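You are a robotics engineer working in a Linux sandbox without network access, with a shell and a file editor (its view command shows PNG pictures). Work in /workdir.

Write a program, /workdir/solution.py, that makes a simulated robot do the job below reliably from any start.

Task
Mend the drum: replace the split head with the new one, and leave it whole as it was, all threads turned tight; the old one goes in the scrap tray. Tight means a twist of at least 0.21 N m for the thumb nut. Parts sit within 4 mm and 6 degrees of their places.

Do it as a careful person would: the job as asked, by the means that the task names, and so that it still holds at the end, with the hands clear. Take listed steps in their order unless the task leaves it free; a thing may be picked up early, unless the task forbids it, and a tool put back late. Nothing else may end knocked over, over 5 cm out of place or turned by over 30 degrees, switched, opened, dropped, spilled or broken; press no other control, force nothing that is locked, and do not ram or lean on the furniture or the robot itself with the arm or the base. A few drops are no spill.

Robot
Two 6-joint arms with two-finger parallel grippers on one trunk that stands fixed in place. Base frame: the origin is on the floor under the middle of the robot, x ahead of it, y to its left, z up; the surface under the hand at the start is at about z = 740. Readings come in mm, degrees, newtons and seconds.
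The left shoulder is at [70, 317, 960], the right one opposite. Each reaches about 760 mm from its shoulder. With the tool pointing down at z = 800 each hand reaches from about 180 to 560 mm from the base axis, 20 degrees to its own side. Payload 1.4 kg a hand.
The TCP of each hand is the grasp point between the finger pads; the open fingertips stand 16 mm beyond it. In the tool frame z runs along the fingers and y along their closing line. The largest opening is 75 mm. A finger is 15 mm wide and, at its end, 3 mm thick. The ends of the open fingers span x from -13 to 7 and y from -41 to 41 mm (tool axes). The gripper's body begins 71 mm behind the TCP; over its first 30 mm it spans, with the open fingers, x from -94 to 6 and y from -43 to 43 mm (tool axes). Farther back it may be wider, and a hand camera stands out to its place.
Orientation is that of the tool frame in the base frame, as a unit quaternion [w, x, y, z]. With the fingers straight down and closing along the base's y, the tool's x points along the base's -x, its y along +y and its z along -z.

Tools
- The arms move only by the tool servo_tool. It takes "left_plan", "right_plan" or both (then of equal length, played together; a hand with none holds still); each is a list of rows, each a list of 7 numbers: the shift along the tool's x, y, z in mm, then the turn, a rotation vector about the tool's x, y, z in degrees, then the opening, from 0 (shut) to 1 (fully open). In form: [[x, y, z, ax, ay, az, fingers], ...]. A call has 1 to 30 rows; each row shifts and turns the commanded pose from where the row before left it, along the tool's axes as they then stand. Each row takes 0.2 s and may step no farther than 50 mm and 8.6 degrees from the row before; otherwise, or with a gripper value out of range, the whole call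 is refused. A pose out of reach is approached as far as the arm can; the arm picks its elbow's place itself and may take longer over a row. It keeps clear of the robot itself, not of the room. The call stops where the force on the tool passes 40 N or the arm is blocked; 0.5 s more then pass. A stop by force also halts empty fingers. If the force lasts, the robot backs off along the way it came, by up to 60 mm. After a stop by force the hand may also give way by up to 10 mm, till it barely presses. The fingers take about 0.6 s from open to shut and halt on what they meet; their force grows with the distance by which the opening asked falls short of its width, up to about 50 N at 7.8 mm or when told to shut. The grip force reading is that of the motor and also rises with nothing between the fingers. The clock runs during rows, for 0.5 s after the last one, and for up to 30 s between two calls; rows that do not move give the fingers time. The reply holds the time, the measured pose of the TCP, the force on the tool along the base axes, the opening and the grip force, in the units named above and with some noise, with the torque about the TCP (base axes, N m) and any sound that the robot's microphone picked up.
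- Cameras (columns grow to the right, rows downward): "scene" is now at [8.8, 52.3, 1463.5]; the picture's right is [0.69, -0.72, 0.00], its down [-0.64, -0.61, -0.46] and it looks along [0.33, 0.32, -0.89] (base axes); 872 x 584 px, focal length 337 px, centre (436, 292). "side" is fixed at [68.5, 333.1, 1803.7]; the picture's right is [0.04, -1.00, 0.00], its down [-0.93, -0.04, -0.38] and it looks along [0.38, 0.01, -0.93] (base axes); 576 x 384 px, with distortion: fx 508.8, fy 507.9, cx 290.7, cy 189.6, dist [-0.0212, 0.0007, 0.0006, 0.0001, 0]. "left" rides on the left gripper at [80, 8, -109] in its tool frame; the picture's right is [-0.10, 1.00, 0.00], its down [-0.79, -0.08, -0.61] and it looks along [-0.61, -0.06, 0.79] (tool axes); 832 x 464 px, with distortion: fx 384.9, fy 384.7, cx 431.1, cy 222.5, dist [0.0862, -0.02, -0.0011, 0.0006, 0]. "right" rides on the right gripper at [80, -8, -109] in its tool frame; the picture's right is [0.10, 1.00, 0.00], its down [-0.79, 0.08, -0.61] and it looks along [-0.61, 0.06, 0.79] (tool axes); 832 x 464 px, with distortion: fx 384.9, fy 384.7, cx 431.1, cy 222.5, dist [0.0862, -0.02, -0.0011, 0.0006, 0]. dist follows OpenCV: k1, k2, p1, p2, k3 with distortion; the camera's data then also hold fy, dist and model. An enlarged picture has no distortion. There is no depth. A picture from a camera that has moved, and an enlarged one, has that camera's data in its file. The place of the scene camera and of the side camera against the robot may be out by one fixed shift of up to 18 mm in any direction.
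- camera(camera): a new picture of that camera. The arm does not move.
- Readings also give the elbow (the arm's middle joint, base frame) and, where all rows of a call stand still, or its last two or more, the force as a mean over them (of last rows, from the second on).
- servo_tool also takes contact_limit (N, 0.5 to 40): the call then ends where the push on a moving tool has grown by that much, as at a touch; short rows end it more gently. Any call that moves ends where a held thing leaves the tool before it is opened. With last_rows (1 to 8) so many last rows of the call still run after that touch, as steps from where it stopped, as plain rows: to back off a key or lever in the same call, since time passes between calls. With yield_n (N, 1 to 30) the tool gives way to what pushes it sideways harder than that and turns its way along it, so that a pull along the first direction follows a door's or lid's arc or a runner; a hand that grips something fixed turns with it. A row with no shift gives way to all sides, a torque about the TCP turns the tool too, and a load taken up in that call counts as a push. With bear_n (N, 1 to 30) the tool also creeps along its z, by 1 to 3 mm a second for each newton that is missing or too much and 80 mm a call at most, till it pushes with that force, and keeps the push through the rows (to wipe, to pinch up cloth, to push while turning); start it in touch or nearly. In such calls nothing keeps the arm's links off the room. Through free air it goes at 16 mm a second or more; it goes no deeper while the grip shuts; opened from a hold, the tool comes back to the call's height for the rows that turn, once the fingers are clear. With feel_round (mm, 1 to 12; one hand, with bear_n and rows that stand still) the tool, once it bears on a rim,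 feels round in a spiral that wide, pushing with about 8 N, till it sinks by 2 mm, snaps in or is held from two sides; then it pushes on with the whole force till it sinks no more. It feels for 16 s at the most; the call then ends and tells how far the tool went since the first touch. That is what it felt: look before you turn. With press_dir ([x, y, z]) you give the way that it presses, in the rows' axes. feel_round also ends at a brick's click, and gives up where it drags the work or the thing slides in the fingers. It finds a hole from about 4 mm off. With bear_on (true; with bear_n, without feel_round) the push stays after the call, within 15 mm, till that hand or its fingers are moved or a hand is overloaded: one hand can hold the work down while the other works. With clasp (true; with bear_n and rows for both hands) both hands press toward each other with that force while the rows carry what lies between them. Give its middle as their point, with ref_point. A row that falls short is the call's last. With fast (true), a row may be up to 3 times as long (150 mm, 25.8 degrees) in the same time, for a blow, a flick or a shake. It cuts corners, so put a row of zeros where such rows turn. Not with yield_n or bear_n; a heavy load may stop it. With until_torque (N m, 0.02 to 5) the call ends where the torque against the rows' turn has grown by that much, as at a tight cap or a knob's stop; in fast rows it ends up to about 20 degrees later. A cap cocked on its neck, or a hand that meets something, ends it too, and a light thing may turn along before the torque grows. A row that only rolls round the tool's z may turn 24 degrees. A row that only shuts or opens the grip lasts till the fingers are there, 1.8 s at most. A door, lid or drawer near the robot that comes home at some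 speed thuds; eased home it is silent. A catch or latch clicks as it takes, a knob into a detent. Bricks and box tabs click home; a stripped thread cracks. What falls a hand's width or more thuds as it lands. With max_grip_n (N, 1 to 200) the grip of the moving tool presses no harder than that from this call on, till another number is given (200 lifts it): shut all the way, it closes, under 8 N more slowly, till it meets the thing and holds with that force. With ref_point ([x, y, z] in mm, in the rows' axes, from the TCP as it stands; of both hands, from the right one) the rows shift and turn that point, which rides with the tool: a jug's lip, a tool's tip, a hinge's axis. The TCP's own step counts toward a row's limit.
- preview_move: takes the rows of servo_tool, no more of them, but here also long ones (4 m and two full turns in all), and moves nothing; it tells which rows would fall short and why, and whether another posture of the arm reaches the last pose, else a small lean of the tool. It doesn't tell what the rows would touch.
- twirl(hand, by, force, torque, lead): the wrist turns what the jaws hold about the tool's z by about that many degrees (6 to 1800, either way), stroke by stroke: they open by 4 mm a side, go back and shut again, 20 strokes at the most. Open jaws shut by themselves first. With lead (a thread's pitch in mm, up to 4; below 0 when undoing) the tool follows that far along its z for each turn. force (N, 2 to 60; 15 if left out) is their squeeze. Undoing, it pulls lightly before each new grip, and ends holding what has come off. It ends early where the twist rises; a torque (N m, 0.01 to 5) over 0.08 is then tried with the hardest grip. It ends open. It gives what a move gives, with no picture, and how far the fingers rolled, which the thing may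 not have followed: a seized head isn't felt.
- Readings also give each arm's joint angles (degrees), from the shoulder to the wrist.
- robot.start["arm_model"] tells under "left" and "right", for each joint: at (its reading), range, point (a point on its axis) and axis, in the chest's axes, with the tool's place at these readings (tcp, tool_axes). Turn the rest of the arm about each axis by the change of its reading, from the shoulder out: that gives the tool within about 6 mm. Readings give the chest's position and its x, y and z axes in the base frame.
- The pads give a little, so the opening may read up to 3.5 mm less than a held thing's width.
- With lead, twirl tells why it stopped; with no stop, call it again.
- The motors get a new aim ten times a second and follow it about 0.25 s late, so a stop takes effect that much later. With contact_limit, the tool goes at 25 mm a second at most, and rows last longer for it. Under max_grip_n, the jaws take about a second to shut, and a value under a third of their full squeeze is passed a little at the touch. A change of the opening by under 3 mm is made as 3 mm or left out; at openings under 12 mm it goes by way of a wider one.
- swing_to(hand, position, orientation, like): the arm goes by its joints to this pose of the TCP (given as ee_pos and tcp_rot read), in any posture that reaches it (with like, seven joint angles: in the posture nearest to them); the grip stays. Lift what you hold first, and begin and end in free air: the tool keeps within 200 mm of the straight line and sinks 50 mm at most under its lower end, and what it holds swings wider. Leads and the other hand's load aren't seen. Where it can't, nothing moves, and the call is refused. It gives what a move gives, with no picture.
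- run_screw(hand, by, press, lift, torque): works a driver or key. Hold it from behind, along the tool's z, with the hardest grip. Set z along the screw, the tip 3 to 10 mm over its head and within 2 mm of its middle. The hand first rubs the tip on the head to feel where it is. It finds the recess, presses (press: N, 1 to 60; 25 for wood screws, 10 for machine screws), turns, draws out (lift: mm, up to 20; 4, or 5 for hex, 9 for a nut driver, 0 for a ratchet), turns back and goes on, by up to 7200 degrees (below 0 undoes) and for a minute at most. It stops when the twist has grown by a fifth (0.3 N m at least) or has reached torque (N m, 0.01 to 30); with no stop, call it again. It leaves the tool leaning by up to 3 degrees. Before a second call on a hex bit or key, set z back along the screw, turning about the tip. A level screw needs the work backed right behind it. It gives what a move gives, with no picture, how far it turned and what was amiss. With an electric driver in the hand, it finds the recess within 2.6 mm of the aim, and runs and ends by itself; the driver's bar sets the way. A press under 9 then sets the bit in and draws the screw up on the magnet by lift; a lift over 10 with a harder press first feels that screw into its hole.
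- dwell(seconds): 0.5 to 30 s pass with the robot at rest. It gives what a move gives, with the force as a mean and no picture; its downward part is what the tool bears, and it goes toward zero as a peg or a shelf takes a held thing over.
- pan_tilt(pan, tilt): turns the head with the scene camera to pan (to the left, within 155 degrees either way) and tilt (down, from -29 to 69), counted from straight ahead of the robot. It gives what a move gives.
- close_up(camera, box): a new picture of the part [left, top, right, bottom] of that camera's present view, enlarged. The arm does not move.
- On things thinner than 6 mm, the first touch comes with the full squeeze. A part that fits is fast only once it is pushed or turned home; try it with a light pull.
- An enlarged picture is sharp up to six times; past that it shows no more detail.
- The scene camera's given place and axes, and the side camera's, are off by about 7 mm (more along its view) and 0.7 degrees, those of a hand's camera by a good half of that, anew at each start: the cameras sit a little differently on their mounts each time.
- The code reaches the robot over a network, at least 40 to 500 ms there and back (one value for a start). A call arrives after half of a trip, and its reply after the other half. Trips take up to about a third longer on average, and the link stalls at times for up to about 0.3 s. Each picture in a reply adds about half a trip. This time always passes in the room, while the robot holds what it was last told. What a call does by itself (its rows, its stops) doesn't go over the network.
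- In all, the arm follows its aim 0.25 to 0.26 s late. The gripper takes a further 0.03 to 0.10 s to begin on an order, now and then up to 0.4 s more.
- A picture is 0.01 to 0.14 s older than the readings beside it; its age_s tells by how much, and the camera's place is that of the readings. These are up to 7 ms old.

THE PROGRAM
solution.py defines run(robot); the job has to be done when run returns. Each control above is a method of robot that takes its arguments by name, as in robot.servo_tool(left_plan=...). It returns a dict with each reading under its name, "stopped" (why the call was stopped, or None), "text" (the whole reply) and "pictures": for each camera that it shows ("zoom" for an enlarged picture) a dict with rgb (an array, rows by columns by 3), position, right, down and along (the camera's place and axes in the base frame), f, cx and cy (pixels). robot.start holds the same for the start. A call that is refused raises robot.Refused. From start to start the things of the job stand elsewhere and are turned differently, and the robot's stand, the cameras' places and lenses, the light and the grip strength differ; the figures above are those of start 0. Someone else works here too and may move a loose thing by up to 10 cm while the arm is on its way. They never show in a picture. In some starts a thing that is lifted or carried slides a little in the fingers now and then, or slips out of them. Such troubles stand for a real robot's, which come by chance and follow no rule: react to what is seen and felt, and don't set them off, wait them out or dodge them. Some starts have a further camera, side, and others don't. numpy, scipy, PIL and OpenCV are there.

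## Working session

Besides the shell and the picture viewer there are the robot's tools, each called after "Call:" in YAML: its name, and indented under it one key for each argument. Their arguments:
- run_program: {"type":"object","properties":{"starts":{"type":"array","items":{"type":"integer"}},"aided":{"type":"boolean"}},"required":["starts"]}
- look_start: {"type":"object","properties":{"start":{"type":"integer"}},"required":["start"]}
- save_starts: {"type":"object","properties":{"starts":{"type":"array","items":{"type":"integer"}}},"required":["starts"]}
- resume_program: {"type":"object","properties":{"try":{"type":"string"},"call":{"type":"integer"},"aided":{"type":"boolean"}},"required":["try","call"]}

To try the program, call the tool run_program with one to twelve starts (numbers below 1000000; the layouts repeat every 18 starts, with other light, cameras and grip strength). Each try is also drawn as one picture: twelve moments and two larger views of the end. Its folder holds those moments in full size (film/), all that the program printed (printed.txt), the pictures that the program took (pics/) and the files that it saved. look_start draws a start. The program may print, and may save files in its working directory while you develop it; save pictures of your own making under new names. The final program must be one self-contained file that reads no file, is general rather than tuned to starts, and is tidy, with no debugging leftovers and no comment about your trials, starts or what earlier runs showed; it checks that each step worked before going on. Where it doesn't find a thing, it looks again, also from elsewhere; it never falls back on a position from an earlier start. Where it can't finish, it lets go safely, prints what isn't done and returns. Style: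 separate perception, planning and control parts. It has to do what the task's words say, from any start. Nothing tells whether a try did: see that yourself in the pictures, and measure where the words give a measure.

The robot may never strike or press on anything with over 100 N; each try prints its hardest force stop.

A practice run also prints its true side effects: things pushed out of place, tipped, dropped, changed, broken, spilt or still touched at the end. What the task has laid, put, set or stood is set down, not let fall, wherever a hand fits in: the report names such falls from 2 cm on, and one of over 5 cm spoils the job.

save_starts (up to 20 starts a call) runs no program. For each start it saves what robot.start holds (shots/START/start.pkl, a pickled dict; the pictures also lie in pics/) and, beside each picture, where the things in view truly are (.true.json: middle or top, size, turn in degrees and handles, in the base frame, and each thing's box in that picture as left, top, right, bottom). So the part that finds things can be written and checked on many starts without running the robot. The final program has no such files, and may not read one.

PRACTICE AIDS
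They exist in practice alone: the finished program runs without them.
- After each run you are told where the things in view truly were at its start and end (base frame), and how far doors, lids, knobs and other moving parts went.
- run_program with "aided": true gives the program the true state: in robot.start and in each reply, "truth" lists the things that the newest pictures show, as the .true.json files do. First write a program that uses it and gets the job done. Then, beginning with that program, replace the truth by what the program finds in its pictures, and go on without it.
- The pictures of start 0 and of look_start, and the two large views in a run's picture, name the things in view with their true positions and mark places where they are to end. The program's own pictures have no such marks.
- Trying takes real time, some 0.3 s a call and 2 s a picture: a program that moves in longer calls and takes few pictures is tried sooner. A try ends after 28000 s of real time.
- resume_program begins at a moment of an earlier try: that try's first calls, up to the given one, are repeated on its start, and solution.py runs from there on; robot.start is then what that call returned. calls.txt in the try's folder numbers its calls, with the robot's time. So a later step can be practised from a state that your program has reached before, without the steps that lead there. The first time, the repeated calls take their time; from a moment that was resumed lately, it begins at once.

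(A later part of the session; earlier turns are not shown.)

```bash
cd /workdir && cat src/80_heads.py src/90_job.py dev/lib4.py; cat /tmp/sub.py
```

```text
# ======================================================================================
# The job: the heads
# ======================================================================================

class HeadWork:
    """Carries a head by its edge, with the hand coming from the side."""

    def __init__(self, crew, name, source, target):
        self.world, self.eyes, self.name = crew.world, crew.eyes, name
        if crew.load:
            roll = 90 if crew.arm.load_pose[1, 2] * tool_turn(0, 90, 90)[2, 1] > 0 else -90
            self.taking = self.leaving = plan_side_grip(self.world, crew.arm.reach.holding(), roll, target)[1]
        else:
            _, self.taking, self.leaving = plan_head_move(self.world, crew.reaches, source, target)
        if self.leaving is None:
            raise Mishap(f"no arm can carry the {name} from the {source} to the {target}")
        fresh = self.leaving.side not in crew.calibrated
        self.arm = crew.take_arm(self.leaving.side)
        if fresh and not crew.load:
            _, *grips = plan_head_move(self.world, [self.arm.reach], source, target)
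            self.taking, self.leaving = grips if grips[1] else (self.taking, self.leaving)
        note('HEAD', source, self.taking.side, self.taking.roll, self.taking.azimuth, self.taking.pitch, self.leaving.azimuth, self.leaving.pitch, 't', self.arm.reply['t'])  #DBG

    def enter(self, name, level, depth):
        """Bring the open fingers round the head's edge; returns where that edge is."""
        arm, grip = self.arm, self.taking

        def edge():
            return grip.edge(self.world.place(name, level)[:3, 3])
        arm.travel(arm.joints(grip.pose(edge() + 25 * UP, -25, HEAD_CLEAR)), HEAD_CLEAR)
        self.eyes.confirm(arm, name)
        arm.glide(grip.pose(edge() - 4 * UP, -20, HEAD_CLEAR), step=6, free=True)
        self.eyes.look(arm, name, doubts=Eyes.DOUBTS[:2])
        T = grip.pose(edge() - 4 * UP, depth, HEAD_CLEAR)
        arm.glide(T, step=4)
        note('   enter miss', arm.miss(T), arm.force)  #DBG
        if np.linalg.norm(arm.miss(T)) > 9:
            raise Mishap(f"the fingers did not get round the {self.name}")
        return edge()

    def lift(self, depth, rise, step):
        """Close on the head, which then lies flat between the pads, and raise it."""
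        arm, flat = self.arm, SideGrip(self.arm.name, self.taking.roll, 0, 0)
        arm.hold(self.name, inv(flat.pose(flat.edge(np.zeros(3)), depth, HEAD_HEIGHT)))
        self.world.remove(self.name)
        arm.glide(shift(z=rise) @ arm.tool, step=step, opening=0, free=True)
        self.eyes.check_load(arm)

    def take_from_shell(self):
        self.enter("drum", HEAD_SEAT, SHALLOW - 2)
        self.world.touch()
        self.lift(SHALLOW, 160 * np.sin(np.radians(self.taking.pitch)) + 30, 5)

    def take_from_rest(self):
        arm, world, grip = self.arm, self.world, self.taking
        q = plan_view(arm.reach, arm.mount, world.place(self.name, 40)[:3, 3], 0, 280, 40)
        if q is not None:
            arm.travel(q, Arm.FULL_WIDTH)
            self.eyes.confirm(arm, self.name)
        edge = self.enter(self.name, NEW_HEAD_LEVEL, DEEP)
        arm.glide(grip.pose(edge + 135 * np.sin(np.radians(grip.pitch)) * UP, DEEP, HEAD_HEIGHT), step=4)
        world.stand("rest", world.place(self.name))
        self.lift(DEEP, 45, 8)

    def open(self):
        """Let the held head down on the lower finger."""
        self.arm.unload()
        self.arm.grip(24)
        self.arm.grip(HEAD_CLEAR)

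    def leave_in_tray(self):
        """Stand the far edge on the tray's floor, then lower the near edge on the lower finger."""
        arm, world, grip = self.arm, self.world, self.leaving

        def touching():
            T = grip.pose(tray_edge(world, grip), SHALLOW, HEAD_HEIGHT)
            return shift(z=TABLE + TRAY_FLOOR - apply(T @ arm.load_pose, HEAD.rim)[:, 2].min()) @ T
        self.eyes.look(self.eyes.scene, "tray")
        arm.travel(arm.joints(shift(z=35) @ touching()))
        self.eyes.check_load(arm)
        self.eyes.confirm(arm, "tray")
        arm.glide(shift(z=-5) @ touching(), step=5)
        edge, rises = tray_edge(world, grip), np.arange(10.0, 30, 3)
        self.open()
        free = arm.reach.ease([grip.pose(edge + rise * UP, SHALLOW, HEAD_CLEAR) for rise in rises], HEAD_CLEAR) > 3
        rise = rises[np.argmax(free)] if free.any() else rises[-1]
        world.stand(self.name, shift(*(edge + HEAD_RADIUS * grip.ahead)), (8, 8, 1))
        arm.glide(grip.pose(edge + rise * UP, SHALLOW, HEAD_CLEAR), step=5)
        arm.glide(grip.pose(edge + (rise + 4) * UP, -12, HEAD_CLEAR), step=4)
        arm.glide(grip.pose(edge + 70 * UP, -12, HEAD_CLEAR), step=10)

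    def lay_on_shell(self):
        """Hook the far side of the collar over the shell, then let the near side down on the lower finger."""
        arm, world, grip = self.arm, self.world, self.leaving

        def hooking(beyond, above):
            """The tool pose that has the collar's far lip so far beyond and above the shell's far rim."""
            lying = grip.turn @ arm.load_pose
            lip = apply(lying, SHELL_RADIUS * unit((grip.ahead @ lying[:3, :3]) * [1, 1, 0]))
            return shift(*(world.place("drum", SHELL_TOP + above)[:3, 3] + (SHELL_RADIUS + beyond) * grip.ahead - lip)) @ grip.turn
        self.eyes.look(self.eyes.scene, "drum")
        arm.travel(arm.joints(hooking(4, 35)))
        for above in (10, -10):
            self.eyes.check_load(arm)
            self.eyes.look(arm, "drum", doubts=Eyes.DOUBTS[:2])
            self.eyes.sight(arm)
            arm.glide(hooking(4, above), step=4)
        arm.glide(hooking(-1, -11), step=2)
        world.touch()
        world.fitted[self.name] = SEATS[self.name]
        self.open()
        edge = grip.edge(world.place("drum", HEAD_SEAT)[:3, 3])
        over_rim = SHELL_TOP - HEAD_SEAT + 6
        for rise, depth, step in ((over_rim + DEEP * np.sin(np.radians(grip.pitch)), DEEP, 4), (over_rim, 4, 3), (-3, 4, 3),
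                                  (-3, -20, 5), (30, -25, 10)):
            arm.glide(grip.pose(edge + rise * UP, depth, HEAD_CLEAR), step=step)


# ======================================================================================
# The job as a whole
# ======================================================================================

class Job:
    """The steps of the repair. Each one starts from what the world holds, so it can be repeated after a mishap."""

    TRIES = 7

    def __init__(self, robot):
        self.crew = Crew(robot)
        self.world = self.crew.world
        self.tight = set()
        self.steps = [("find the parts", self.crew.survey),
                      ("take the thumb nuts off", self.remove_nuts),
                      ("take the hoop off", self.remove_hoop),
                      ("put the split head in the scrap tray", self.scrap_old_head),
                      ("lay the new head on the shell", self.fit_new_head),
                      ("put the hoop back", self.fit_hoop),
                      ("put the thumb nuts back", self.fit_nuts),
                      ("tighten the thumb nuts", self.tighten_nuts),
                      ("check the drum", self.check)]

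    def nut_order(self, rods, crosswise=False):
        crew = self.crew
        order = plan_nut_order(self.world, crew.reaches, crew.arm and crew.arm.name, rods, crosswise)
        return sorted(order, key=lambda i: NUTS[i] != crew.load)

    def remove_nuts(self):
        crew, world = self.crew, self.world
        world.remove("hoop's place")
        plan = plan_hoop(world, crew.reaches, crew.eye)
        if plan:
            world.stand("hoop's place", plan[2])
        keep_out = head_room(world, crew.reaches)
        for i in self.nut_order([i for i, name in enumerate(NUTS) if not world.stands_on(name, 0)]):
            if NUTS[i] in world.fitted:
                NutWork(crew, i).take_off()
            NutCarry(crew, i, keep_out).stand()
        world.remove("hoop's place")

    def take_hoop(self):
        crew = self.crew
        if not crew.load:
            side, grip = needed(plan_hoop_take(self.world, crew.reaches, crew.eye), "no arm can take the hoop")
            HoopWork(crew, side).take(grip)

    def remove_hoop(self):
        crew, world = self.crew, self.world
        if "hoop" in world.fitted:
            side, grip, spot = needed(plan_hoop(world, crew.reaches, crew.eye), "no arm can carry the hoop to a free place")
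            HoopWork(crew, side).take(grip)
        else:
            self.take_hoop()
            spot = plan_hoop_spot(world, crew.reaches, crew.arm.name, inv(crew.arm.load_pose), crew.arm.tool)[1]
        HoopWork(crew, crew.arm.name).set_down(needed(spot, "there is no place for the hoop"))

    def scrap_old_head(self):
        crew, world = self.crew, self.world
        if "old head" not in world.standing:
            work = HeadWork(crew, "old head", "drum", "tray")
            if not crew.load:
                work.take_from_shell()
            work.leave_in_tray()
            if not crew.find("old head"):
                world.lose("old head", world.pose("old head"))
                raise Mishap("the split head is not seen in the scrap tray")
        if not world.stands_on("old head", TRAY_FLOOR):
            raise Unfinished("the split head does not lie in the scrap tray")

    def sits_well(self, name, tilt):
        """Whether a part that should be on the drum lies level on its seat."""
        T = self.crew.fitted_pose(name)
        if T is None or not near_seat(name, T):
            self.world.lose(name, self.world.pose(name))
            raise Mishap(f"the {name} is not seen on its seat")
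        return tilt_of(T) < tilt and np.linalg.norm(T[:3, 3] - SEATS[name][:3, 3]) < 5

    def fit_new_head(self):
        crew, world = self.crew, self.world
        for _ in range(4):
            if "new head" in world.fitted and self.sits_well("new head", 2.5):
                return
            if "new head" in world.standing and not world.stands_on("new head", NEW_HEAD_LEVEL):
                raise Unfinished("the new head lies where no finger gets under it")
            on_shell = "new head" in world.fitted
            work = HeadWork(crew, "new head", "drum" if on_shell else "rest", "drum")
            if on_shell:
                work.take_from_shell()
            elif not crew.load:
                work.take_from_rest()
            work.lay_on_shell()
        raise Mishap("the new head does not lie level on the shell")

    def fit_hoop(self):
        crew, world = self.crew, self.world
        for _ in range(4):
            if "hoop" in world.fitted and self.sits_well("hoop", 2.0):
                return
            self.take_hoop()
            quarter = plan_hoop_quarter(world, crew.arm.reach, inv(crew.arm.load_pose), crew.eye)
            HoopWork(crew, crew.arm.name).put_on(quarter)
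        raise Mishap("the hoop does not lie level on the head")

    def fit_nuts(self):
        world = self.world
        rods = [i for i, name in enumerate(NUTS) if name not in world.fitted or world.fitted[name][2, 3] > NUT_SEAT + 1.1]
        for i in self.nut_order(rods):
            if NUTS[i] not in world.fitted:
                NutCarry(self.crew, i).fetch()
            NutWork(self.crew, i).run_down()

    def tighten_nuts(self):
        for i in self.nut_order(sorted(set(range(4)) - self.tight), crosswise=True):
            NutWork(self.crew, i).tighten()
            self.tight.add(i)

    def check(self):
        crew, world = self.crew, self.world
        for name in world.fitted:
            T = crew.fitted_pose(name) if name != "new head" else SEATS[name]
            if T is None or np.linalg.norm(T[:3, 3] - SEATS[name][:3, 3]) > 5:
                raise Unfinished(f"the {name} is not seen on its seat")
        astray = world.astray()
        note('astray', astray[:2, 3], heading(astray[:, 0]))  #DBG
        if np.hypot(*astray[:2, 3]) > 45 or abs(heading(astray[:, 0])) > 28:
            raise Unfinished("the drum has crept from its place")

    def persist(self, step):
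        """Carry a step out, looking again and repeating it after each mishap."""
        mishaps, trouble = collections.Counter(), None
        while max(mishaps.values(), default=0) < self.TRIES:
            try:
                if trouble and self.crew.arm:
                    self.crew.recover()
                return step()
            except Mishap as mishap:
                trouble = str(mishap)
                mishaps[len(self.world.fitted), len(self.tight)] += 1
                print(f"Trying again: {trouble}")
                trace()  #DBG
        raise Unfinished(trouble)

    def withdraw(self):
        """Set down what is held and take the hands clear, as far as that can be done."""
        crew = self.crew
        for _ in range(3):
            try:
                if crew.load:
                    crew.put_aside()
                if crew.arm and not crew.load:
                    crew.arm.back_off()
                    crew.park(crew.arm)
                return
            except Mishap as mishap:
                print(f"While withdrawing: {mishap}")

    def do(self):
        while self.steps:
            try:
                checkpoint(self)  #DBG
                self.persist(self.steps[0][1])
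            except Unfinished as reason:
                self.withdraw()
                print(f"Stopped because {reason}. Not done: {', '.join(text for text, _ in self.steps)}.")
                return
            del self.steps[0]
        self.withdraw()
        print("The drum is mended.")


def run(robot):
    Job(robot).do()


# ---- development only
import pickle as _pickle, time as _time, traceback as _tb, copyreg as _copyreg
np.set_printoptions(precision=2, suppress=True, linewidth=220)
LOG=[]; _notes=open('notes.txt','w'); SPENT={}
def note(*a): print(*a,file=_notes,flush=True)
def trace(): note('MISHAP #',Logged.count,' < '.join(f'{f.name}' for f in _tb.extract_tb(__import__('sys').exc_info()[2])[:0:-1]),'|',__import__('sys').exc_info()[1])
class Logged:
    count=0; truth=None; time=0
    def __init__(self, robot):
        self._r=robot; self.start=robot.start; self.Refused=robot.Refused; self.t0=_time.time(); Logged.truth=robot.start.get('truth')
        LOG.append(('start',{}, self._strip(robot.start)))
    def _strip(self,r):
        o={k:v for k,v in r.items() if k!='pictures'}
        o['pictures']={c:{a:b for a,b in p.items() if a!='rgb'} for c,p in r.get('pictures',{}).items()}
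        return o
    def __getattr__(self,name):
        f=getattr(self._r,name)
        def g(**kw):
            t=_time.time(); r=f(**kw); Logged.count+=1; s=SPENT.setdefault(name,[0,0]); s[0]+=1; s[1]+=_time.time()-t
            LOG.append((name,kw,self._strip(r))); Logged.time=r.get('t',Logged.time)
            Logged.truth=r.get('truth',Logged.truth)
            extra=[l for l in r['text'].split('\n') if not l.startswith(('left_','right_','t:','chest','head pan','left joints','right joints'))]
            if name not in ('camera','close_up') and (extra or r.get('stopped')): note('   #',Logged.count,name,str(extra or r.get('stopped'))[:150])
            return r
        return g
def draw(pic,shape,T,others=(),img=None,col=None):
    if img is None: img=np.ascontiguousarray(pic.rgb[...,::-1]).copy()
    rows,px,n,s=visible_edges(pic,shape,T,others)
    cols=[(0,0,255),(0,255,0),(255,0,0),(255,0,255),(255,255,0),(0,160,255)]
    for r,p in zip(rows,px):
        cv2.circle(img,tuple(np.rint(p*16).astype(int)),12,col or cols[int(r[9])%6],-1,cv2.LINE_AA,4)
    return img
def overlay(tag,pic,shape,T,others=()): cv2.imwrite(f'o{Logged.count:04d}{tag}.jpg',draw(pic,shape,T,others),[1,70])
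TRUE={'drum':'small drum shell','hoop':'drum hoop','tray':'scrap tray','old head':'split head',**dict.fromkeys(NUTS,'thumb nut')}
def truth_of(name,near=None):
    t=Logged.truth
    if t is None: return ''
    ts=[x for x in (t['things'] if isinstance(t,dict) else t) if x['name']==TRUE.get(name,name) and 'centre' in x]
    if not ts: return ''
    x=min(ts,key=lambda n:flat_distance(n['centre'],near)) if near is not None else ts[0]
    return 'true %s %d %d'%([int(v) for v in x['centre']],x['yaw'],x['tilt'])
def tr(work): return truth_of(work.name,work.arm.tool[:3,3])+' '+truth_of('drum')
def seen(eyes,viewer,name,pic,shape,fit,others,mm,level,noise):
    W=eyes.world; P=W.place(name); guess=inv(W.estimator.camera(viewer))@W.place(name,level); d=untwist(inv(guess)@fit.T)
    core=name=='drum' and mm==0
    note('  core' if core else ' look '+name,viewer.name[0],mm,'#',Logged.count,'sup %.2f n %d sur %.0f'%(fit.support,fit.count,fit.surprise),'d',d[[0,1,2,5]].round(1),*(() if core else ('est',P[:2,3].round(1),'%.1f'%heading(P[:,0]),truth_of(name,P[:3,3]))))
    if not core and (mm>1 or fit.support<0.36 or viewer.name=='scene' or name!='drum' or Logged.count%4==0): overlay('' if mm<1 else '_%d'%mm,pic,shape,fit.T,others)
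def held(eyes,arm,pic,centred,fit,pivot):
    T=arm.mount@fit.T@shift(*-pivot)@arm.load_pose; c=apply(arm.tool@T,[0,0,SHAPES[arm.load].height/2])
    note(' held',arm.load,'#',Logged.count,'sup %.2f n %d'%(fit.support,fit.count),'moved',untwist(shift(*-pivot)@T@inv(arm.load_pose)@shift(*pivot)).round(1),'tilt %.1f'%tilt_of(arm.tool@T),'w',arm.width,'est',c.round(1),truth_of(arm.load,c))
    overlay('h',pic,centred,fit.T)
def fallen(name,pic,fit,T,camera,others):
    c=middle_of(SHAPES[name],T)
    note(' fallen',name,'#',Logged.count,'sup %.2f n %d sur %.0f'%(fit.support,fit.count,fit.surprise),'est',c.round(1),'tilt %.0f toward %.0f'%(tilt_of(T),heading(T[:,2])),truth_of(name,c))
    overlay('x',pic,SHAPES[name],inv(camera)@T,others)
def sighted(eyes,arm,pic,guess,fit,others):
    W=eyes.world; T=inv(W.place('drum'))@W.estimator.camera(eyes.scene)@fit.T; c=(W.place('drum')@T)[:3,3]-W.place('drum')[:3,3]
    note(' sight',arm.load,'#',Logged.count,'sup %.2f n %d'%(fit.support,fit.count),'moved',untwist(inv(guess)@fit.T).round(1),'rel',c.round(1),'yaw %.1f tilt %.1f'%(heading(T[:,0]),tilt_of(T)),truth_of(arm.load),truth_of('drum'))
    overlay('s',pic,SHAPES[arm.load],fit.T,others)
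def checkpoint(job,name=None):
    name=name or str(9-len(job.steps))
    class P(_pickle.Pickler):
        def persistent_id(self,o):
            if isinstance(o,Logged): return 'robot'
            if isinstance(o,type) and globals().get(o.__name__) is o and o.__module__==Crew.__module__: return 'C:'+o.__name__
        def reducer_override(self,o):
            if isinstance(o,Picture): return (_copyreg._reconstructor,(type(o),object,None),{k:v for k,v in o.__dict__.items() if k not in ('rgb','tone','blocked')})
            if type(o).__module__==Crew.__module__ and not isinstance(o,type): return (_copyreg._reconstructor,(type(o),object,None),{k:({a:b for a,b in v.items() if a!='pictures'} if k=='reply' else v) for k,v in o.__dict__.items()})
            return NotImplemented
    with open(f'ck_{name}.pkl','wb') as f: P(f).dump((Logged.count,job.crew,job.tight,len(job.steps)))
    note('CHECKPOINT',name,Logged.count,job.steps[0][0],'t',Logged.time,'real %.0f'%(_time.time()-job.crew.robot.t0))
def restore(robot,path):
    class U(_pickle.Unpickler):
        def persistent_load(self,i): return robot if i=='robot' else globals()[i[2:]]
    Logged.count,crew,tight,left=U(open(path,'rb')).load()
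    global Crew
    C=Crew; Crew=lambda r: crew
    try: job=Job(robot)
    finally: Crew=C
    job.tight=tight; job.steps=job.steps[len(job.steps)-left:]
    return job
def run(robot):
    robot=Logged(robot)
    try: main(robot)
    except BaseException:
        note(_tb.format_exc()); raise
    finally: _pickle.dump(LOG,open('log.pkl','wb')); note('END t',Logged.time,'real %.0f cpu %.0f'%(_time.time()-robot.t0,_time.process_time()),{k:(a,round(b)) for k,(a,b) in SPENT.items()})
def main(robot): Job(robot).do()
def sub(path,a,b):
    path='/workdir/'+path; s=open(path).read(); assert s.count(a)==1,(path,a,s.count(a)); open(path,'w').write(s.replace(a,b))
def cut(path,a,b,new):
    """replace from a up to (not including) b; b=None: to the end"""
    path='/workdir/'+path; s=open(path).read(); assert s.count(a)==1,(path,a,s.count(a)); i=s.index(a); j=len(s) if b is None else s.index(b,i+1)
    open(path,'w').write(s[:i]+new+s[j:])
```

```bash
cd /workdir && cat src/30_estimate.py dev/t_swing.py; cat dev/mock.py
```

```text
# ======================================================================================
# Perception: where the hands and the things truly are
# ======================================================================================

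class Estimator:
    """Kalman filter over the errors of the arms and of the scene camera, and the places (x, y, yaw) of things that
    stand level. An arm's errors: joint offsets, a shift and turn of its base, of its hand, and the joints' play."""

    JOINTS, BASE, HAND, PLAY, SIZE = slice(0, 6), slice(6, 12), slice(12, 18), slice(18, 24), 24
    PLAY_SIZE = np.array([0.1, 0.04, 0.04, 0.08, 0.08, 0.08])
    PRIOR = np.r_[1.5, 1.5, 1.5, 4, 4, 3, 6, 6, 6, 1.2, 1.2, 1, 4, 4, 4, 1.5, 1.5, 2, PLAY_SIZE]

    def __init__(self):
        self.x, self.P = np.zeros(0), np.zeros((0, 0))
        self.slots, self.kin = {}, {}
        self._slot("scene", np.zeros(9), (10, 10, 10, 5, 5, 7, 0.7, 0.7, 0.7))

    def _slot(self, name, value, sigma):
        if name not in self.slots:
            self.slots[name] = np.arange(len(self.x), len(self.x) + len(value))
            self.x, self.P = np.pad(self.x, (0, len(value))), np.pad(self.P, (0, len(value)))
        i = self.slots[name]
        self.x[i], self.P[i], self.P[:, i] = value, 0, 0
        self.P[i, i] = np.square(sigma)

    def add_arm(self, side, kin):
        """The errors are large in angle but leave the fingertips near their read place, which ties them together."""
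        self.kin[side] = kin
        self._slot(side, np.zeros(self.SIZE), self.PRIOR)
        q, i = np.array([0, 25, -10, 70, 0, 0.0]), self.slots[side]
        H = self._jacobian(lambda x: self.tool(side, q, x), self.x, i)[:3]
        gain = self.P @ H.T @ np.linalg.inv(H @ self.P @ H.T + 10 ** 2 * np.eye(3))
        self.P -= gain @ H @ self.P

    def put(self, name, T, sigma=(10, 10, 5)):
        self._slot(name, [T[0, 3], T[1, 3], heading(T[:, 0])], sigma)

    def mark(self, name, thing):
        """Remember where a thing is now, so that later corrections of the whole scene move the mark too."""
        self._slot(name, self.x[self.slots[thing]], np.zeros(3))
        i, j = self.slots[name], self.slots[thing]
        self.P[i] = self.P[j]
        self.P[:, i] = self.P[:, j]

    def doubt(self, name, mm, degrees):
        i = self.slots[name]
        self.P[i, i] += np.square([mm, mm, degrees])

    def place(self, name, height=0.0, x=None):
        px, py, yaw = (self.x if x is None else x)[self.slots[name]]
        return upright(px, py, TABLE + height, yaw)

    def _errors(self, side, x=None):
        e = (self.x if x is None else x)[self.slots[side]]
        at = shift(*self.kin[side].base)
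        return e[self.JOINTS] + e[self.PLAY], at @ twist(e[self.BASE]) @ inv(at), twist(e[self.HAND])

    def tool(self, side, q, x=None):
        """True tool pose at read joint values."""
        offsets, base, hand = self._errors(side, x)
        return base @ self.kin[side].forward(q + offsets) @ hand

    def joints(self, side, T):
        """Read joint values that put the tool truly at T."""
        offsets, base, hand = self._errors(side)
        return self.kin[side].inverse(inv(base) @ T @ inv(hand)) - offsets

    def arm_moved(self, side, change):
        """The play in a joint is forgotten as the joint moves, and the other errors drift a little."""
        i = self.slots[side]
        keep = np.exp(-np.abs(change) / 3.0)
        play = i[self.PLAY]
        self.x[play] *= keep
        self.P[play] *= keep[:, None]
        self.P[:, play] *= keep
        self.P[play, play] += self.PLAY_SIZE ** 2 * (1 - keep ** 2)
        self.P[i[self.JOINTS], i[self.JOINTS]] += 0.02 ** 2 * min(np.abs(change).max() / 45, 1)

    @staticmethod
    def _jacobian(function, x, indices):
        H, back = np.zeros((6, len(x))), inv(function(x))
        for i in indices:
            step = x.copy()
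            step[i] += 0.01
            D = back @ function(step)
            H[:, i] = np.r_[D[:3, 3], np.degrees([D[2, 1], D[0, 2], D[1, 0]])] / 0.01
        return H

    def camera(self, viewer, x=None):
        """True pose of a hand's camera or of the scene camera."""
        if viewer.name in self.kin:
            return self.tool(viewer.name, viewer.q, x) @ viewer.mount
        e = (self.x if x is None else x)[self.slots[viewer.name]]
        return shift(*e[:3]) @ viewer.given @ twist(e[3:])

    def _view(self, viewer, name, height):
        def seen(x):
            return inv(self.camera(viewer, x)) @ self.place(name, height, x)
        return seen, np.r_[self.slots[viewer.name], self.slots[name]]

    def expect(self, viewer, name, height, noise):
        """Pose and covariance of a thing in the frame of a camera; noise is that of the single picture."""
        seen, indices = self._view(viewer, name, height)
        H = self._jacobian(seen, self.x, indices)
        return seen(self.x), H @ self.P @ H.T + np.diag(np.square(noise))

    def observe(self, viewer, name, height, noise, fit):
        """Take in a fit that was made with expect's result as its prior."""
        seen, indices = self._view(viewer, name, height)
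        x = self.x
        for _ in range(3):
            H = self._jacobian(seen, x, indices)
            precision = np.linalg.inv(H @ self.P @ H.T + np.diag(np.square(noise)))
            gain = self.P @ H.T @ precision
            x = self.x + gain @ (untwist(inv(seen(x)) @ fit.T) + H @ (x - self.x))
        self.x = x
        self.P = self.P - gain @ H @ self.P + gain @ np.linalg.inv(fit.info + precision) @ gain.T
        self.P = (self.P + self.P.T) / 2

def main(robot):
    crew=Crew(robot); arm=crew.arms['left']; kin=arm.kin
    crew.park(crew.arms['right']); crew.park(arm)
    def sync(q):
        T=kin.forward(q); t0=arm.reply['t']
        try: r=robot.swing_to(hand='left',position=T[:3,3].tolist(),orientation=np.roll(Rotation.from_matrix(T[:3,:3]).as_quat(),1).tolist(),like=arm.reply['left_joint angles'])
        except robot.Refused as e: note('refused',e); return
        arm._read(r); arm.command=q.copy(); note('sync dt %.1f'%(r['t']-t0),'cmd-q',arm.command-arm.q,r['stopped'],r['text'][-200:].split('\n')[-1])
    def go(q):
        arm.friction*=0
        n=int(np.abs(q-arm.command).max()/6)+3
        arm._send(list(arm.command+np.outer(gentle_shares(n),q-arm.command))+[q]*3,75); note('   go',q,'cmd-q',arm.command-arm.q)
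    A=np.array([-20,20,0,60,0,0.]); B=np.array([60,-10,10,72,10,40.]); C=np.array([-45,35,-25,60,-15,-40.])
    for q in (A,B,C,A): go(q)
    sync(arm.command)
    for q in (B,C,A): go(q)
    robot.servo_tool(left_plan=[[3,2,-4,2,-2,3,1]]); note('offset')
    for q in (B,C,A): go(q)
    sync(arm.command)
    for q in (B,C,A): go(q)
    sync(arm.q); sync(arm.q); sync(arm.q)
    for k in range(30):
        arm._send(list(A+np.outer(gentle_shares(10),[13,0,0,0,0,100]))+[A+[13,0,0,0,0,100]],40,fast=True)
        arm._send(list(A+np.outer(1-gentle_shares(10),[13,0,0,0,0,100]))+[A],40,fast=True)
    note('after strokes')
    for q in (B,C,A): go(q)
    sync(arm.command)
    for q in (B,C,A): go(q)
    sync(C); sync(B); sync(A)
    # near the plate
    for z in (900,860,830,810):
        q=kin.inverse(shift(250,-130,z)@tool_turn(-116,16)); note('body gap',arm.reach.room(q[None],55)); sync(q)
# offline dry run: perfect arm, no pictures
import sys
exec(open('/workdir/dev/off.py').read())
N=[]
def note(*a): N.append(' '.join(str(x) for x in a))
def tr(*a): return ''
def trace():
    import traceback; note('MISHAP',' < '.join(f.name for f in traceback.extract_tb(sys.exc_info()[2])[:0:-1]),sys.exc_info()[1])
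def checkpoint(job): note('CK',job.steps[0][0],job.crew.robot.t)
def print(*a): note('PRINT',*a)
class Logged: count=0
class Mock:
    class Refused(Exception): pass
    def __init__(s): s.start=START; s.r=dict(START); s.r['stopped']=None; s.r['text']=''; s.t=0
    def servo_tool(s,left_plan=None,right_plan=None,**kw):
        side,rows=('left',left_plan) if left_plan else ('right',right_plan)
        T=pose(Rotation.from_quat(s.r[side+'_tcp_rot'],scalar_first=True).as_matrix(),s.r[side+'_ee_pos'])
        for r in rows: T=T@twist(np.array(r[:6]))
        s.t+=0.2*len(rows)+0.9
        s.r=dict(s.r); s.r[side+'_ee_pos']=T[:3,3]; s.r[side+'_tcp_rot']=Rotation.from_matrix(T[:3,:3]).as_quat(scalar_first=True); s.r[side+'_grip_width']=rows[-1][6]*75+(4 if rows[-1][6]<0.33 else 0); s.r['t']=round(s.t); s.r[side+'_torque']=[0,0,0.5]
        return s.r
def survey(self):
    D,H,Tr,w,l,s=maps()[LAYOUT]; W=self.world
    for a in self.arms.values(): self.park(a)
    W.table,W.leaflet,W.surveyed=distance_from(~w),distance_from(l),D[:3,3]
    W.estimator.put('drum',shift(*s)@D); W.estimator.put('tray',shift(*s)@Tr); W.stand('new head',levelled(shift(*s)@H,TABLE+NEW_HEAD_LEVEL))
    W.estimator.mark('home','drum'); W.estimator.mark('survey','drum')
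Crew.survey=survey
Crew.calibrate=lambda self,arm: self.calibrated.add(arm.name)
Eyes.look=Eyes.sight=lambda *a,**k: True
Eyes.check_load=Eyes.view=Eyes.view_of=lambda *a,**k: None
Eyes.rod_tip=lambda self,arm,i: self.world.rod(i,ROD_TOP)
Eyes.fitted_pose=lambda self,v,name: SEATS[name]
Arm.FRICTION=Arm.FRICTION*1e-3
Arm.lower=lambda self,T,*a,**k: (self.glide(T),True)[1]
_stroke=NutWork.stroke
NutWork.stroke=lambda self,*a,**k: (_stroke(self,*a,**k),'until_torque' in k and self.undone<0.5)[1]
_play=Arm.play
def play(self,path,*a,**k):
    m=self.kin.margin(np.array(path)).min()
    if m<1: note('MARGIN',round(m,1),sys._getframe(2).f_code.co_name)
    return _play(self,path,*a,**k)
Arm.play=play
for LAYOUT in [int(a) for a in sys.argv[1:]] or sorted(maps()):
    N.clear(); t=time.time(); robot=Mock()
    try: run(robot)
    except Exception as e:
        import traceback; N.append('ERROR '+traceback.format_exc()[-700:])
    keep=[]
    for i,l in enumerate(N):
        if l.startswith(('MARGIN','ERROR','MISHAP','PRINT Stop','  hoop take')) or l.startswith('   route') and (float(l.split()[-1])>10 or 'None' in l): keep.append(l.strip()[:900 if 'ERROR' in l else 110]+(' @%d'%i if 'route' in l else ''))
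    sys.stdout.write(f"{LAYOUT} t {round(robot.t)} cpu {time.time()-t:.0f} "+''.join(l.split()[2][0] for l in N if l.startswith(('NUT','HEAD')))+' '+' | '.join(keep[:8])+'\n')
    open(f'/tmp/mock{LAYOUT}.txt','w').write('\n'.join(N))
```

```bash
cd /workdir && cat runs/022_*/notes.txt | cut -c1-150 | grep -v "^   go" | head -30; sed -n 1,40p src/20_shapes.py; grep -n "def near_seat" -A8 src/*.py; grep -h "INSERT" runs/020_*/notes.txt | cut -c1-130 | head -50
```

```text
   route 0 0.0
   route 0 0.0
   route 0 0.0
   route 0 0.0
sync dt 0.8 cmd-q [ 0.19 -1.02  0.95  0.03  0.3   0.33] None head pan, tilt: [43.7, 62.6]
offset
sync dt 0.9 cmd-q [-0.42  0.47 -0.55  0.15  0.39 -0.39] None head pan, tilt: [43.7, 62.6]
sync dt 0.8 cmd-q [ 0.02 -0.02  0.05 -0.01  0.11  0.03] None head pan, tilt: [43.7, 62.6]
sync dt 0.8 cmd-q [ 0.08  0.08 -0.08  0.01 -0.01  0.08] None head pan, tilt: [43.7, 62.6]
sync dt 1.0 cmd-q [ 0.03 -0.02  0.02 -0.01 -0.    0.03] None head pan, tilt: [43.7, 62.6]
after strokes
sync dt 0.8 cmd-q [ 0.28 -0.51  0.11  0.43  0.03  0.51] None head pan, tilt: [43.7, 62.6]
sync dt 1.0 cmd-q [ 0.19  0.93 -1.2   0.5  -0.52 -0.43] None head pan, tilt: [43.7, 62.5]
sync dt 2.0 cmd-q [ 1.07 -0.61  0.29  0.8   0.06  0.65] None head pan, tilt: [43.7, 62.6]
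sync dt 1.7 cmd-q [-0.67  0.84 -0.87 -0.22 -0.11 -0.44] None head pan, tilt: [43.7, 62.6]
body gap [48.62]
sync dt 1.4 cmd-q [ 0.23  0.93 -1.18  1.02 -0.16  0.37] None head pan, tilt: [43.7, 62.5]
body gap [34.74]
sync dt 0.9 cmd-q [ 0.2   0.63  0.66 -0.38 -0.2   0.61] None head pan, tilt: [43.7, 62.6]
body gap [21.12]
sync dt 0.8 cmd-q [ 0.24  0.53  0.71 -0.67 -0.13  0.52] None head pan, tilt: [43.7, 62.6]
body gap [12.68]
sync dt 0.9 cmd-q [ 0.14  0.78  0.36 -0.47 -0.13  0.43] None head pan, tilt: [43.7, 62.6]
END t 278.1 real 254 cpu 1 {'servo_tool': (84, 242), 'swing_to': (13, 12)}


# ======================================================================================
# Perception: the shapes of the parts
# ======================================================================================

TABLE = 740.0
PLATE = np.array([(-60, -410, 870), (152, 410, 895.0)])  # corners of the robot's shoulder plate
ROD_CIRCLE, ROD_TOP = 99.0, 86.0
HEAD_SEAT, HOOP_SEAT, NUT_SEAT = 60.8, 68.8, 71.8       # undersides of the parts above the table
SHELL_RADIUS, SHELL_TOP = 76.0, 74.8
HEAD_RADIUS, HEAD_HEIGHT = 84.5, 16.0
HOOP_WALL, HOOP_HEIGHT, EAR_REACH = 82.6, 24.0, 109.0
NUT_HEIGHT, KNOB_RADIUS, KNOB_FOOT = 37.2, 14.1, 23.3
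THREAD = 6.5                                            # mm, and so turns, from a nut's seat to where it comes free
NEW_HEAD_LEVEL = 31.0                                   # underside of the new head on its rest
TRAY_HALF, TRAY_FLOOR, TRAY_HEIGHT = 115.0, 4.0, 30.0
LEAFLET_HEIGHT = 270.0
RIM, FLANGE, EAR, KNOB, BARREL, FILM, RING, ROD, LUG, SHELL = range(10)
QUARTERS = [turn(z=90 * i) for i in range(4)]
RING_TILTS = {0: 1, 8: 6, 16: 12, 24: 16, 32: 20, 40: 24}   # ways to lie: a tilt, and in how many directions it is tried


class Group:
    """Shapes that move as one; the muted ones only hide the others."""

    def __init__(self, parts, muted=()):
        self.parts, self.muted = list(parts), list(muted)

    def edges(self, eye):
        return np.vstack([moved_rows(T, shape.edges(apply(inv(T), eye))) for shape, T in self.parts])

    def hides(self, P, eye):
        hidden = np.zeros(len(P), bool)
        for shape, T in self.parts + self.muted:
            hidden |= shape.hides(apply(inv(T), P), apply(inv(T), eye))
        return hidden


class Nut:
src/20_shapes.py:211:def near_seat(name, T):
src/20_shapes.py-212-    """Whether a part with this pose in the drum's frame is on its rod, on the shell or down over the rods."""
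src/20_shapes.py-213-    off = T[:3, 3] - SEATS[name][:3, 3]
src/20_shapes.py-214-    if name in NUTS:
src/20_shapes.py-215-        return np.hypot(*off[:2]) < 5 and off[2] < THREAD + 5
src/20_shapes.py-216-    return np.linalg.norm(off) < (5 if name == "hoop" else 12) and tilt_of(T) < (3 if name == "hoop" else 8)
src/20_shapes.py-217-
src/20_shapes.py-218-
src/20_shapes.py-219-def drum_shape(fitted, muted=()):
INSERT 0 [0. 0. 0.] landing [-7.48  0.61  6.77] miss [-5.15 -0.19  0.19] F [ 6.  -2.9  3.8]
INSERT 0 [ 5.24 -0.43  0.  ] landing [-2.79 -0.02 -0.36] miss [ 2.   -2.96  0.42] F [ 5.  -4.2  4.6]
INSERT 0 [ 7.19 -0.42  0.  ] landing [-0.41 -0.93 -0.19] miss [ 2.09 -3.02  0.34] F [ 5.4 -3.6  5.3]
INSERT 1 [7.48 0.24 0.  ] landing [-1.03 -1.29  0.71] miss [ 2.   -2.55  0.43] F [ 6.  -4.5  4.3]
INSERT 1 [8.2  1.14 0.  ] landing [-0.03  0.43 -3.2 ] miss [-0.65  1.1  -7.31] F [ 2.  -0.9  2.8]
INSERT 0 [0. 0. 0.] landing [-3.78 -0.69 -0.22] miss [-2.44 -0.73 -8.  ] F [ 2.7 -0.8  6.5]
INSERT 0 [0. 0. 0.] landing [-0.67  0.49 -4.21] miss [-0.99  0.24 -7.71] F [ 0.7 -1.   4.4]
INSERT 0 [0. 0. 0.] landing [-0.28 -3.33  0.21] miss [-0.18 -1.29 -8.1 ] F [3.9 2.  6.1]
INSERT 0 [0. 0. 0.] landing [ 3.36 -0.39  0.14] miss [ 6.61  6.82 -0.2 ] F [ 0.8 -0.2  6. ]
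INSERT 0 [-2.35  0.27  0.  ] landing [4.29 7.19 0.19] miss [ 1.76  4.16 -7.7 ] F [ 2.9 -1.   5.4]
INSERT 0 [0. 0. 0.] landing [-0.62 -0.7  -2.88] miss [-0.76 -0.17 -8.32] F [0.6 0.4 3.1]
INSERT 0 [0. 0. 0.] landing [ 2.33 -6.14  2.79] miss [ 8.81  2.99 -0.21] F [ 1.7 -1.8  3. ]
INSERT 0 [-1.63  4.3   0.  ] landing [6.67 5.47 0.59] miss [ 8.15  7.01 -4.28] F [ 1.1 -1.9  1.8]
INSERT 0 [-6.3   0.47  0.  ] landing [ 0.   -4.01  0.49] miss [ 0.25  3.22 -3.98] F [ 1.6 -1.1  0.8]
INSERT 1 [-6.3   3.28  0.  ] landing [-0.88  7.27  1.77] miss [-1.01  2.89 -5.95] F [ 0.7 -0.3  1.2]
INSERT 0 [0. 0. 0.] landing [2.14 0.39 0.29] miss [ 3.04  3.21 -0.77] F [2.7 1.1 5.9]
INSERT 0 [-1.5  -0.28  0.  ] landing [ 0.9   2.94 -0.59] miss [ 2.48  1.83 -0.8 ] F [4.6 3.7 8.6]
INSERT 0 [-2.13 -2.33  0.  ] landing [-0.45 -1.51 -4.31] miss [-0.25 -1.35 -8.79] F [4.  2.2 5.1]
INSERT 0 [0. 0. 0.] landing [ 1.83  0.5  -0.31] miss [-0.29 -0.09 -7.78] F [3.3 2.5 0.1]
INSERT 0 [0. 0. 0.] landing [ 0.06 -0.9  -4.99] miss [ 0.14 -1.03 -8.18] F [ 0.2 -0.5  4.6]
INSERT 0 [0. 0. 0.] landing [ 2.37  4.12 -0.12] miss [ 2.71 -0.71 -0.22] F [0.8 0.9 7.2]
INSERT 0 [-1.66 -2.88  0.  ] landing [-1.7  -1.79 -4.96] miss [-0.85 -0.9  -8.13] F [0.6 0.5 5.3]
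INSERT 0 [0. 0. 0.] landing [3.03 5.27 0.38] miss [ 0.45  0.62 -0.07] F [ 0.8 -0.9  8.7]
INSERT 0 [-2.12 -3.69  0.  ] landing [-2.96 -1.27 -5.36] miss [-2.56 -1.64 -7.65] F [ 2.3 -1.7  5.7]
INSERT 0 [0. 0. 0.] landing [ 0.05  0.39 -5.08] miss [ 0.04 -0.05 -7.99] F [ 1.2 -0.8  4.9]
INSERT 0 [0. 0. 0.] landing [-1.12  0.57 -7.47] miss [ -0.64   0.48 -14.16] F [0.4 0.6 4.1]
```

```bash
cd /workdir && sed -n 120,291p src/10_edges.py
```

```text
def outline(profile, eye, step=2.0, dark=0, tag=0, ends=(True, True)):
    """Silhouette of a convex turned body, given as (radius, height) from the bottom up; dark=1: darker inside."""
    profile = np.array(profile, float)
    d = np.diff(profile, axis=0)
    normals = np.vstack([[0, -1], np.column_stack([d[:, 1], -d[:, 0]]), [0, 1]])
    rows = [np.zeros((0, 10))]
    for i, (r, z) in enumerate(profile):
        if (i > 0 or ends[0]) and (i < len(profile) - 1 or ends[1]):
            c = circle(r, z, step, tag=tag)
            away = c[:, :2] @ eye[:2] / r - r
            facing = [n[0] * away + n[1] * (eye[2] - z) > 0 for n in normals[i:i + 2]]
            rows.append(c[facing[0] != facing[1]])
    for (r0, z0), (r1, z1), n in zip(profile[:-1], profile[1:], normals[1:-1]):
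        cos = (r0 - n[1] * (eye[2] - z0) / n[0]) / max(np.hypot(*eye[:2]), 1e-6)
        if abs(cos) < 1:
            for way in (-1, 1):
                u = direction(heading(eye) + way * np.degrees(np.arccos(cos)))
                rows.append(polyline([r0 * u + z0 * UP, r1 * u + z1 * UP], step, tag=tag))
    rows = np.vstack(rows)
    rows[:, 6:9] = dark * (profile[:, 1].mean() * UP - rows[:, :3]) / 10
    return rows


def behind_cylinder(P, eye, r, z0, z1, hollow=False):
    d = eye - P
    a = np.maximum((d[:, :2] ** 2).sum(1), 1e-9)
    b = (P[:, :2] * d[:, :2]).sum(1) / a
    disc = b * b - ((P[:, :2] ** 2).sum(1) - r * r) / a
    root = np.sqrt(np.maximum(disc, 0))
    t0, t1 = -b - root, -b + root
    dz = np.where(np.abs(d[:, 2]) < 1e-6, 1e-6, d[:, 2])
    s0, s1 = (z0 - P[:, 2]) / dz, (z1 - P[:, 2]) / dz
    s0, s1 = np.maximum(np.minimum(s0, s1), 0), np.minimum(np.maximum(s0, s1), 1)
    if hollow:
        return (disc > 0) & (((t0 > s0) & (t0 < s1)) | ((t1 > s0) & (t1 < s1)))
    return (disc > 0) & (np.maximum(t0, s0) < np.minimum(t1, s1))


def behind_box(P, eye, lo, hi):
    d = np.where(np.abs(eye - P) < 1e-6, 1e-6, eye - P)
    s0, s1 = (lo - P) / d, (hi - P) / d
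    return np.maximum(np.minimum(s0, s1).max(1), 0) < np.minimum(np.maximum(s0, s1).min(1), 1)


def visible_edges(pic, shape, T, others=()):
    """Unhidden edge samples of a shape at T; others are (shape, pose) in the way, all in the camera's frame."""
    eye = inv(T)[:3, 3]
    rows = shape.edges(eye)
    P = apply(T, rows[:, :3])
    rows = rows[pic.free(pic.project(P)) & (P[:, 2] > 25)]
    rows = rows[~shape.hides(rows[:, :3], eye)]
    for other, at in others:
        rows = rows[~other.hides(apply(inv(at) @ T, rows[:, :3]), inv(at)[:3, 3])]
    P = apply(T, rows[:, :3])
    px = pic.project(P)
    tangent = pic.project(P + 0.1 * rows[:, 3:6] @ T[:3, :3].T) - px
    normal = tangent[:, ::-1] * [1, -1] / np.maximum(np.linalg.norm(tangent, axis=1, keepdims=True), 1e-9)
    toward_dark = ((pic.project(P + 0.1 * rows[:, 6:9] @ T[:3, :3].T) - px) * normal).sum(1)
    normal[toward_dark > 0] *= -1
    return rows, px, normal, rows[:, 6:9].any(1)


def match_edges(pic, px, normal, signed, reach):
    """For each sample the offset of the likeliest edge along its normal, and a weight from 0 to 1."""
    g = pic.edge_profile(px, normal, signed, reach + 1)
    left, mid, right = g[:, :-2], g[:, 1:-1], g[:, 2:]
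    steps = np.arange(-reach, reach + 1)
    strength = np.where((mid >= left) & (mid > right) & (mid > 0.012), mid / (mid + 0.04), 0)
    best = np.argmax(strength * np.exp(-(steps / (0.9 * reach)) ** 2), axis=1)
    i = np.arange(len(px))
    a, b, c = left[i, best], mid[i, best], right[i, best]
    return steps[best] + np.clip(0.5 * (a - c) / np.minimum(a - 2 * b + c, -1e-9), -0.5, 0.5), strength[i, best]


def edge_jacobian(pic, T, points, px, normal):
    P = apply(T, points)
    grad = np.column_stack([((pic.project(P + 0.05 * axis) - px) * normal).sum(1) / 0.05 for axis in T[:3, :3].T])
    return np.hstack([grad, np.cross(points, grad) * np.pi / 180])


class Fit:
    """A fitted pose with its information matrix and how well each edge sample was matched."""

    def __init__(self, T, info=None, tags=(), hits=(), surprise=0.0):
        self.T, self.surprise = T, surprise
        self.info = np.zeros((6, 6)) if info is None else info
        self.tags, self.hits = np.asarray(tags), np.asarray(hits)
        self.count, self.found = len(self.hits), float(self.hits.sum())
        self.support = self.found / max(self.count, 1)
        self.merit = self.found / (self.count + 15) * np.exp(-surprise / 400)
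        self.evidence = (self.found - 0.2 * self.count) * np.exp(-surprise / 400)

    def holds(self, least):
        """Whether enough of the shape's edges were found, and near enough to where they were expected."""
        return self.support > least and self.found > 12 and self.surprise < 40


def refine(pic, shape, T, prior, prior_info, reaches, others=()):
    """Robust Gauss-Newton fit of a pose to the picture's edges, held by a prior."""
    for reach in reaches:
        rows, px, normal, signed = visible_edges(pic, shape, T, others)
        if len(rows) < 8:
            return Fit(T)
        offset, strength = match_edges(pic, px, normal, signed, reach)
        J = edge_jacobian(pic, T, rows[:, :3], px, normal)
        x, off = np.zeros(6), untwist(inv(prior) @ T)
        scale = max(0.8, reach / 4)
        for widen in (2.0, 1.4, 1.0, 1.0):
            w = strength / (1 + ((offset - J @ x) / (scale * widen)) ** 2) ** 2 / (1.5 * scale) ** 2
            info = J.T @ (J * w[:, None])
            x = np.linalg.solve(info + prior_info, J.T @ (w * offset) - prior_info @ off)
        T = T @ twist(x)
    hits = strength * np.exp(-((offset - J @ x) / 1.5) ** 2)
    return Fit(T, info, rows[:, 9], hits, (off + x) @ prior_info @ (off + x))


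def best_shifts(pic, shape, T, radius, cell, others):
    """(score, samples, pose) for the two shifts of the shape's picture, within radius pixels, that match best."""
    rows, px, normal, signed = visible_edges(pic, shape, T, others)
    if len(rows) < 8:
        return []
    n = int(radius / cell) + 1
    maps = np.pad(pic.edge_maps(cell), ((0, 0), (n + 1, n + 1), (n + 1, n + 1)))
    way = np.rint(np.arctan2(normal[:, 1], normal[:, 0]) * 8 / np.pi).astype(int) % 16
    score = np.zeros((2 * n + 1, 2 * n + 1), np.float32)
    for (u, v), k, one_way in zip(np.rint(px / cell).astype(int) + 1, way, signed):
        window = np.s_[v:v + 2 * n + 1, u:u + 2 * n + 1]
        score += maps[k][window] if one_way else 0.6 * np.maximum(maps[k][window], maps[k - 8][window])
    peaks = np.argwhere(score >= cv2.dilate(score, np.ones((5, 5), np.uint8)))
    peaks = peaks[np.argsort(-score[peaks[:, 0], peaks[:, 1]])[:2]]
    middle, distance = px.mean(0), np.linalg.norm(apply(T, rows[:, :3].mean(0)))
    out = []
    for v, u in peaks:
        a, b = (unit(r) for r in pic.rays([middle, middle + cell * np.array([u - n, v - n])]))
        out.append((score[v, u], len(rows), shift(*(distance * (b - a))) @ T))
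    return out


def locate(pic, shape, guess, cov, others=()):
    """The pose of a shape in the camera's frame, searched as widely as the guess's covariance asks for."""
    prior_info = np.linalg.inv(cov)
    rows, px, normal, _ = visible_edges(pic, shape, guess, others)
    if len(rows) < 8:
        return Fit(guess)
    J = edge_jacobian(pic, guess, rows[:, :3], px, normal)
    spread = np.sqrt(np.percentile(((J @ cov) * J).sum(1), 90))
    fits = [refine(pic, shape, guess, guess, prior_info, reaches, others) for reaches in ((10, 7, 5, 3, 3), (4, 3, 3))]
    if spread > 3:
        rng = np.random.default_rng(0)
        draws = rng.multivariate_normal(np.zeros(6), cov, int(np.clip(spread, 6, 30)))
        cell = int(np.clip(spread / 3, 2, 5))
        starts = []
        for x in [np.zeros(6), *draws]:
            starts += best_shifts(pic, shape, guess @ twist(x), min(3 * spread, 150), cell, others)
        starts.sort(key=lambda start: -start[0] / (start[1] + 15))
        reaches = (12, 9, 6, 4, 3, 3) if cell > 3 else (6, 4, 3, 3)
        fits += [refine(pic, shape, T, guess, prior_info, reaches, others) for _, _, T in starts[:6]]
    best = max(fits, key=lambda fit: fit.evidence)
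    return refine(pic, shape, best.T, guess, prior_info, (4, 3, 3), others)


def locate_held(pic, shape, guess, sigma, others=()):
    """Like locate, for a thing that has mostly stayed as it was but may have slid or turned by much more."""
    best = None
    for scale in (0.35, 1.0, 3.0):
        fit = locate(pic, shape, guess, np.diag(np.square(scale * np.array(sigma))), others)
        if best is None or fit.evidence > best.evidence + 0.25 * abs(best.evidence):
            best = fit
        if scale >= 1 and best.support > 0.4:
            break
    return best
```

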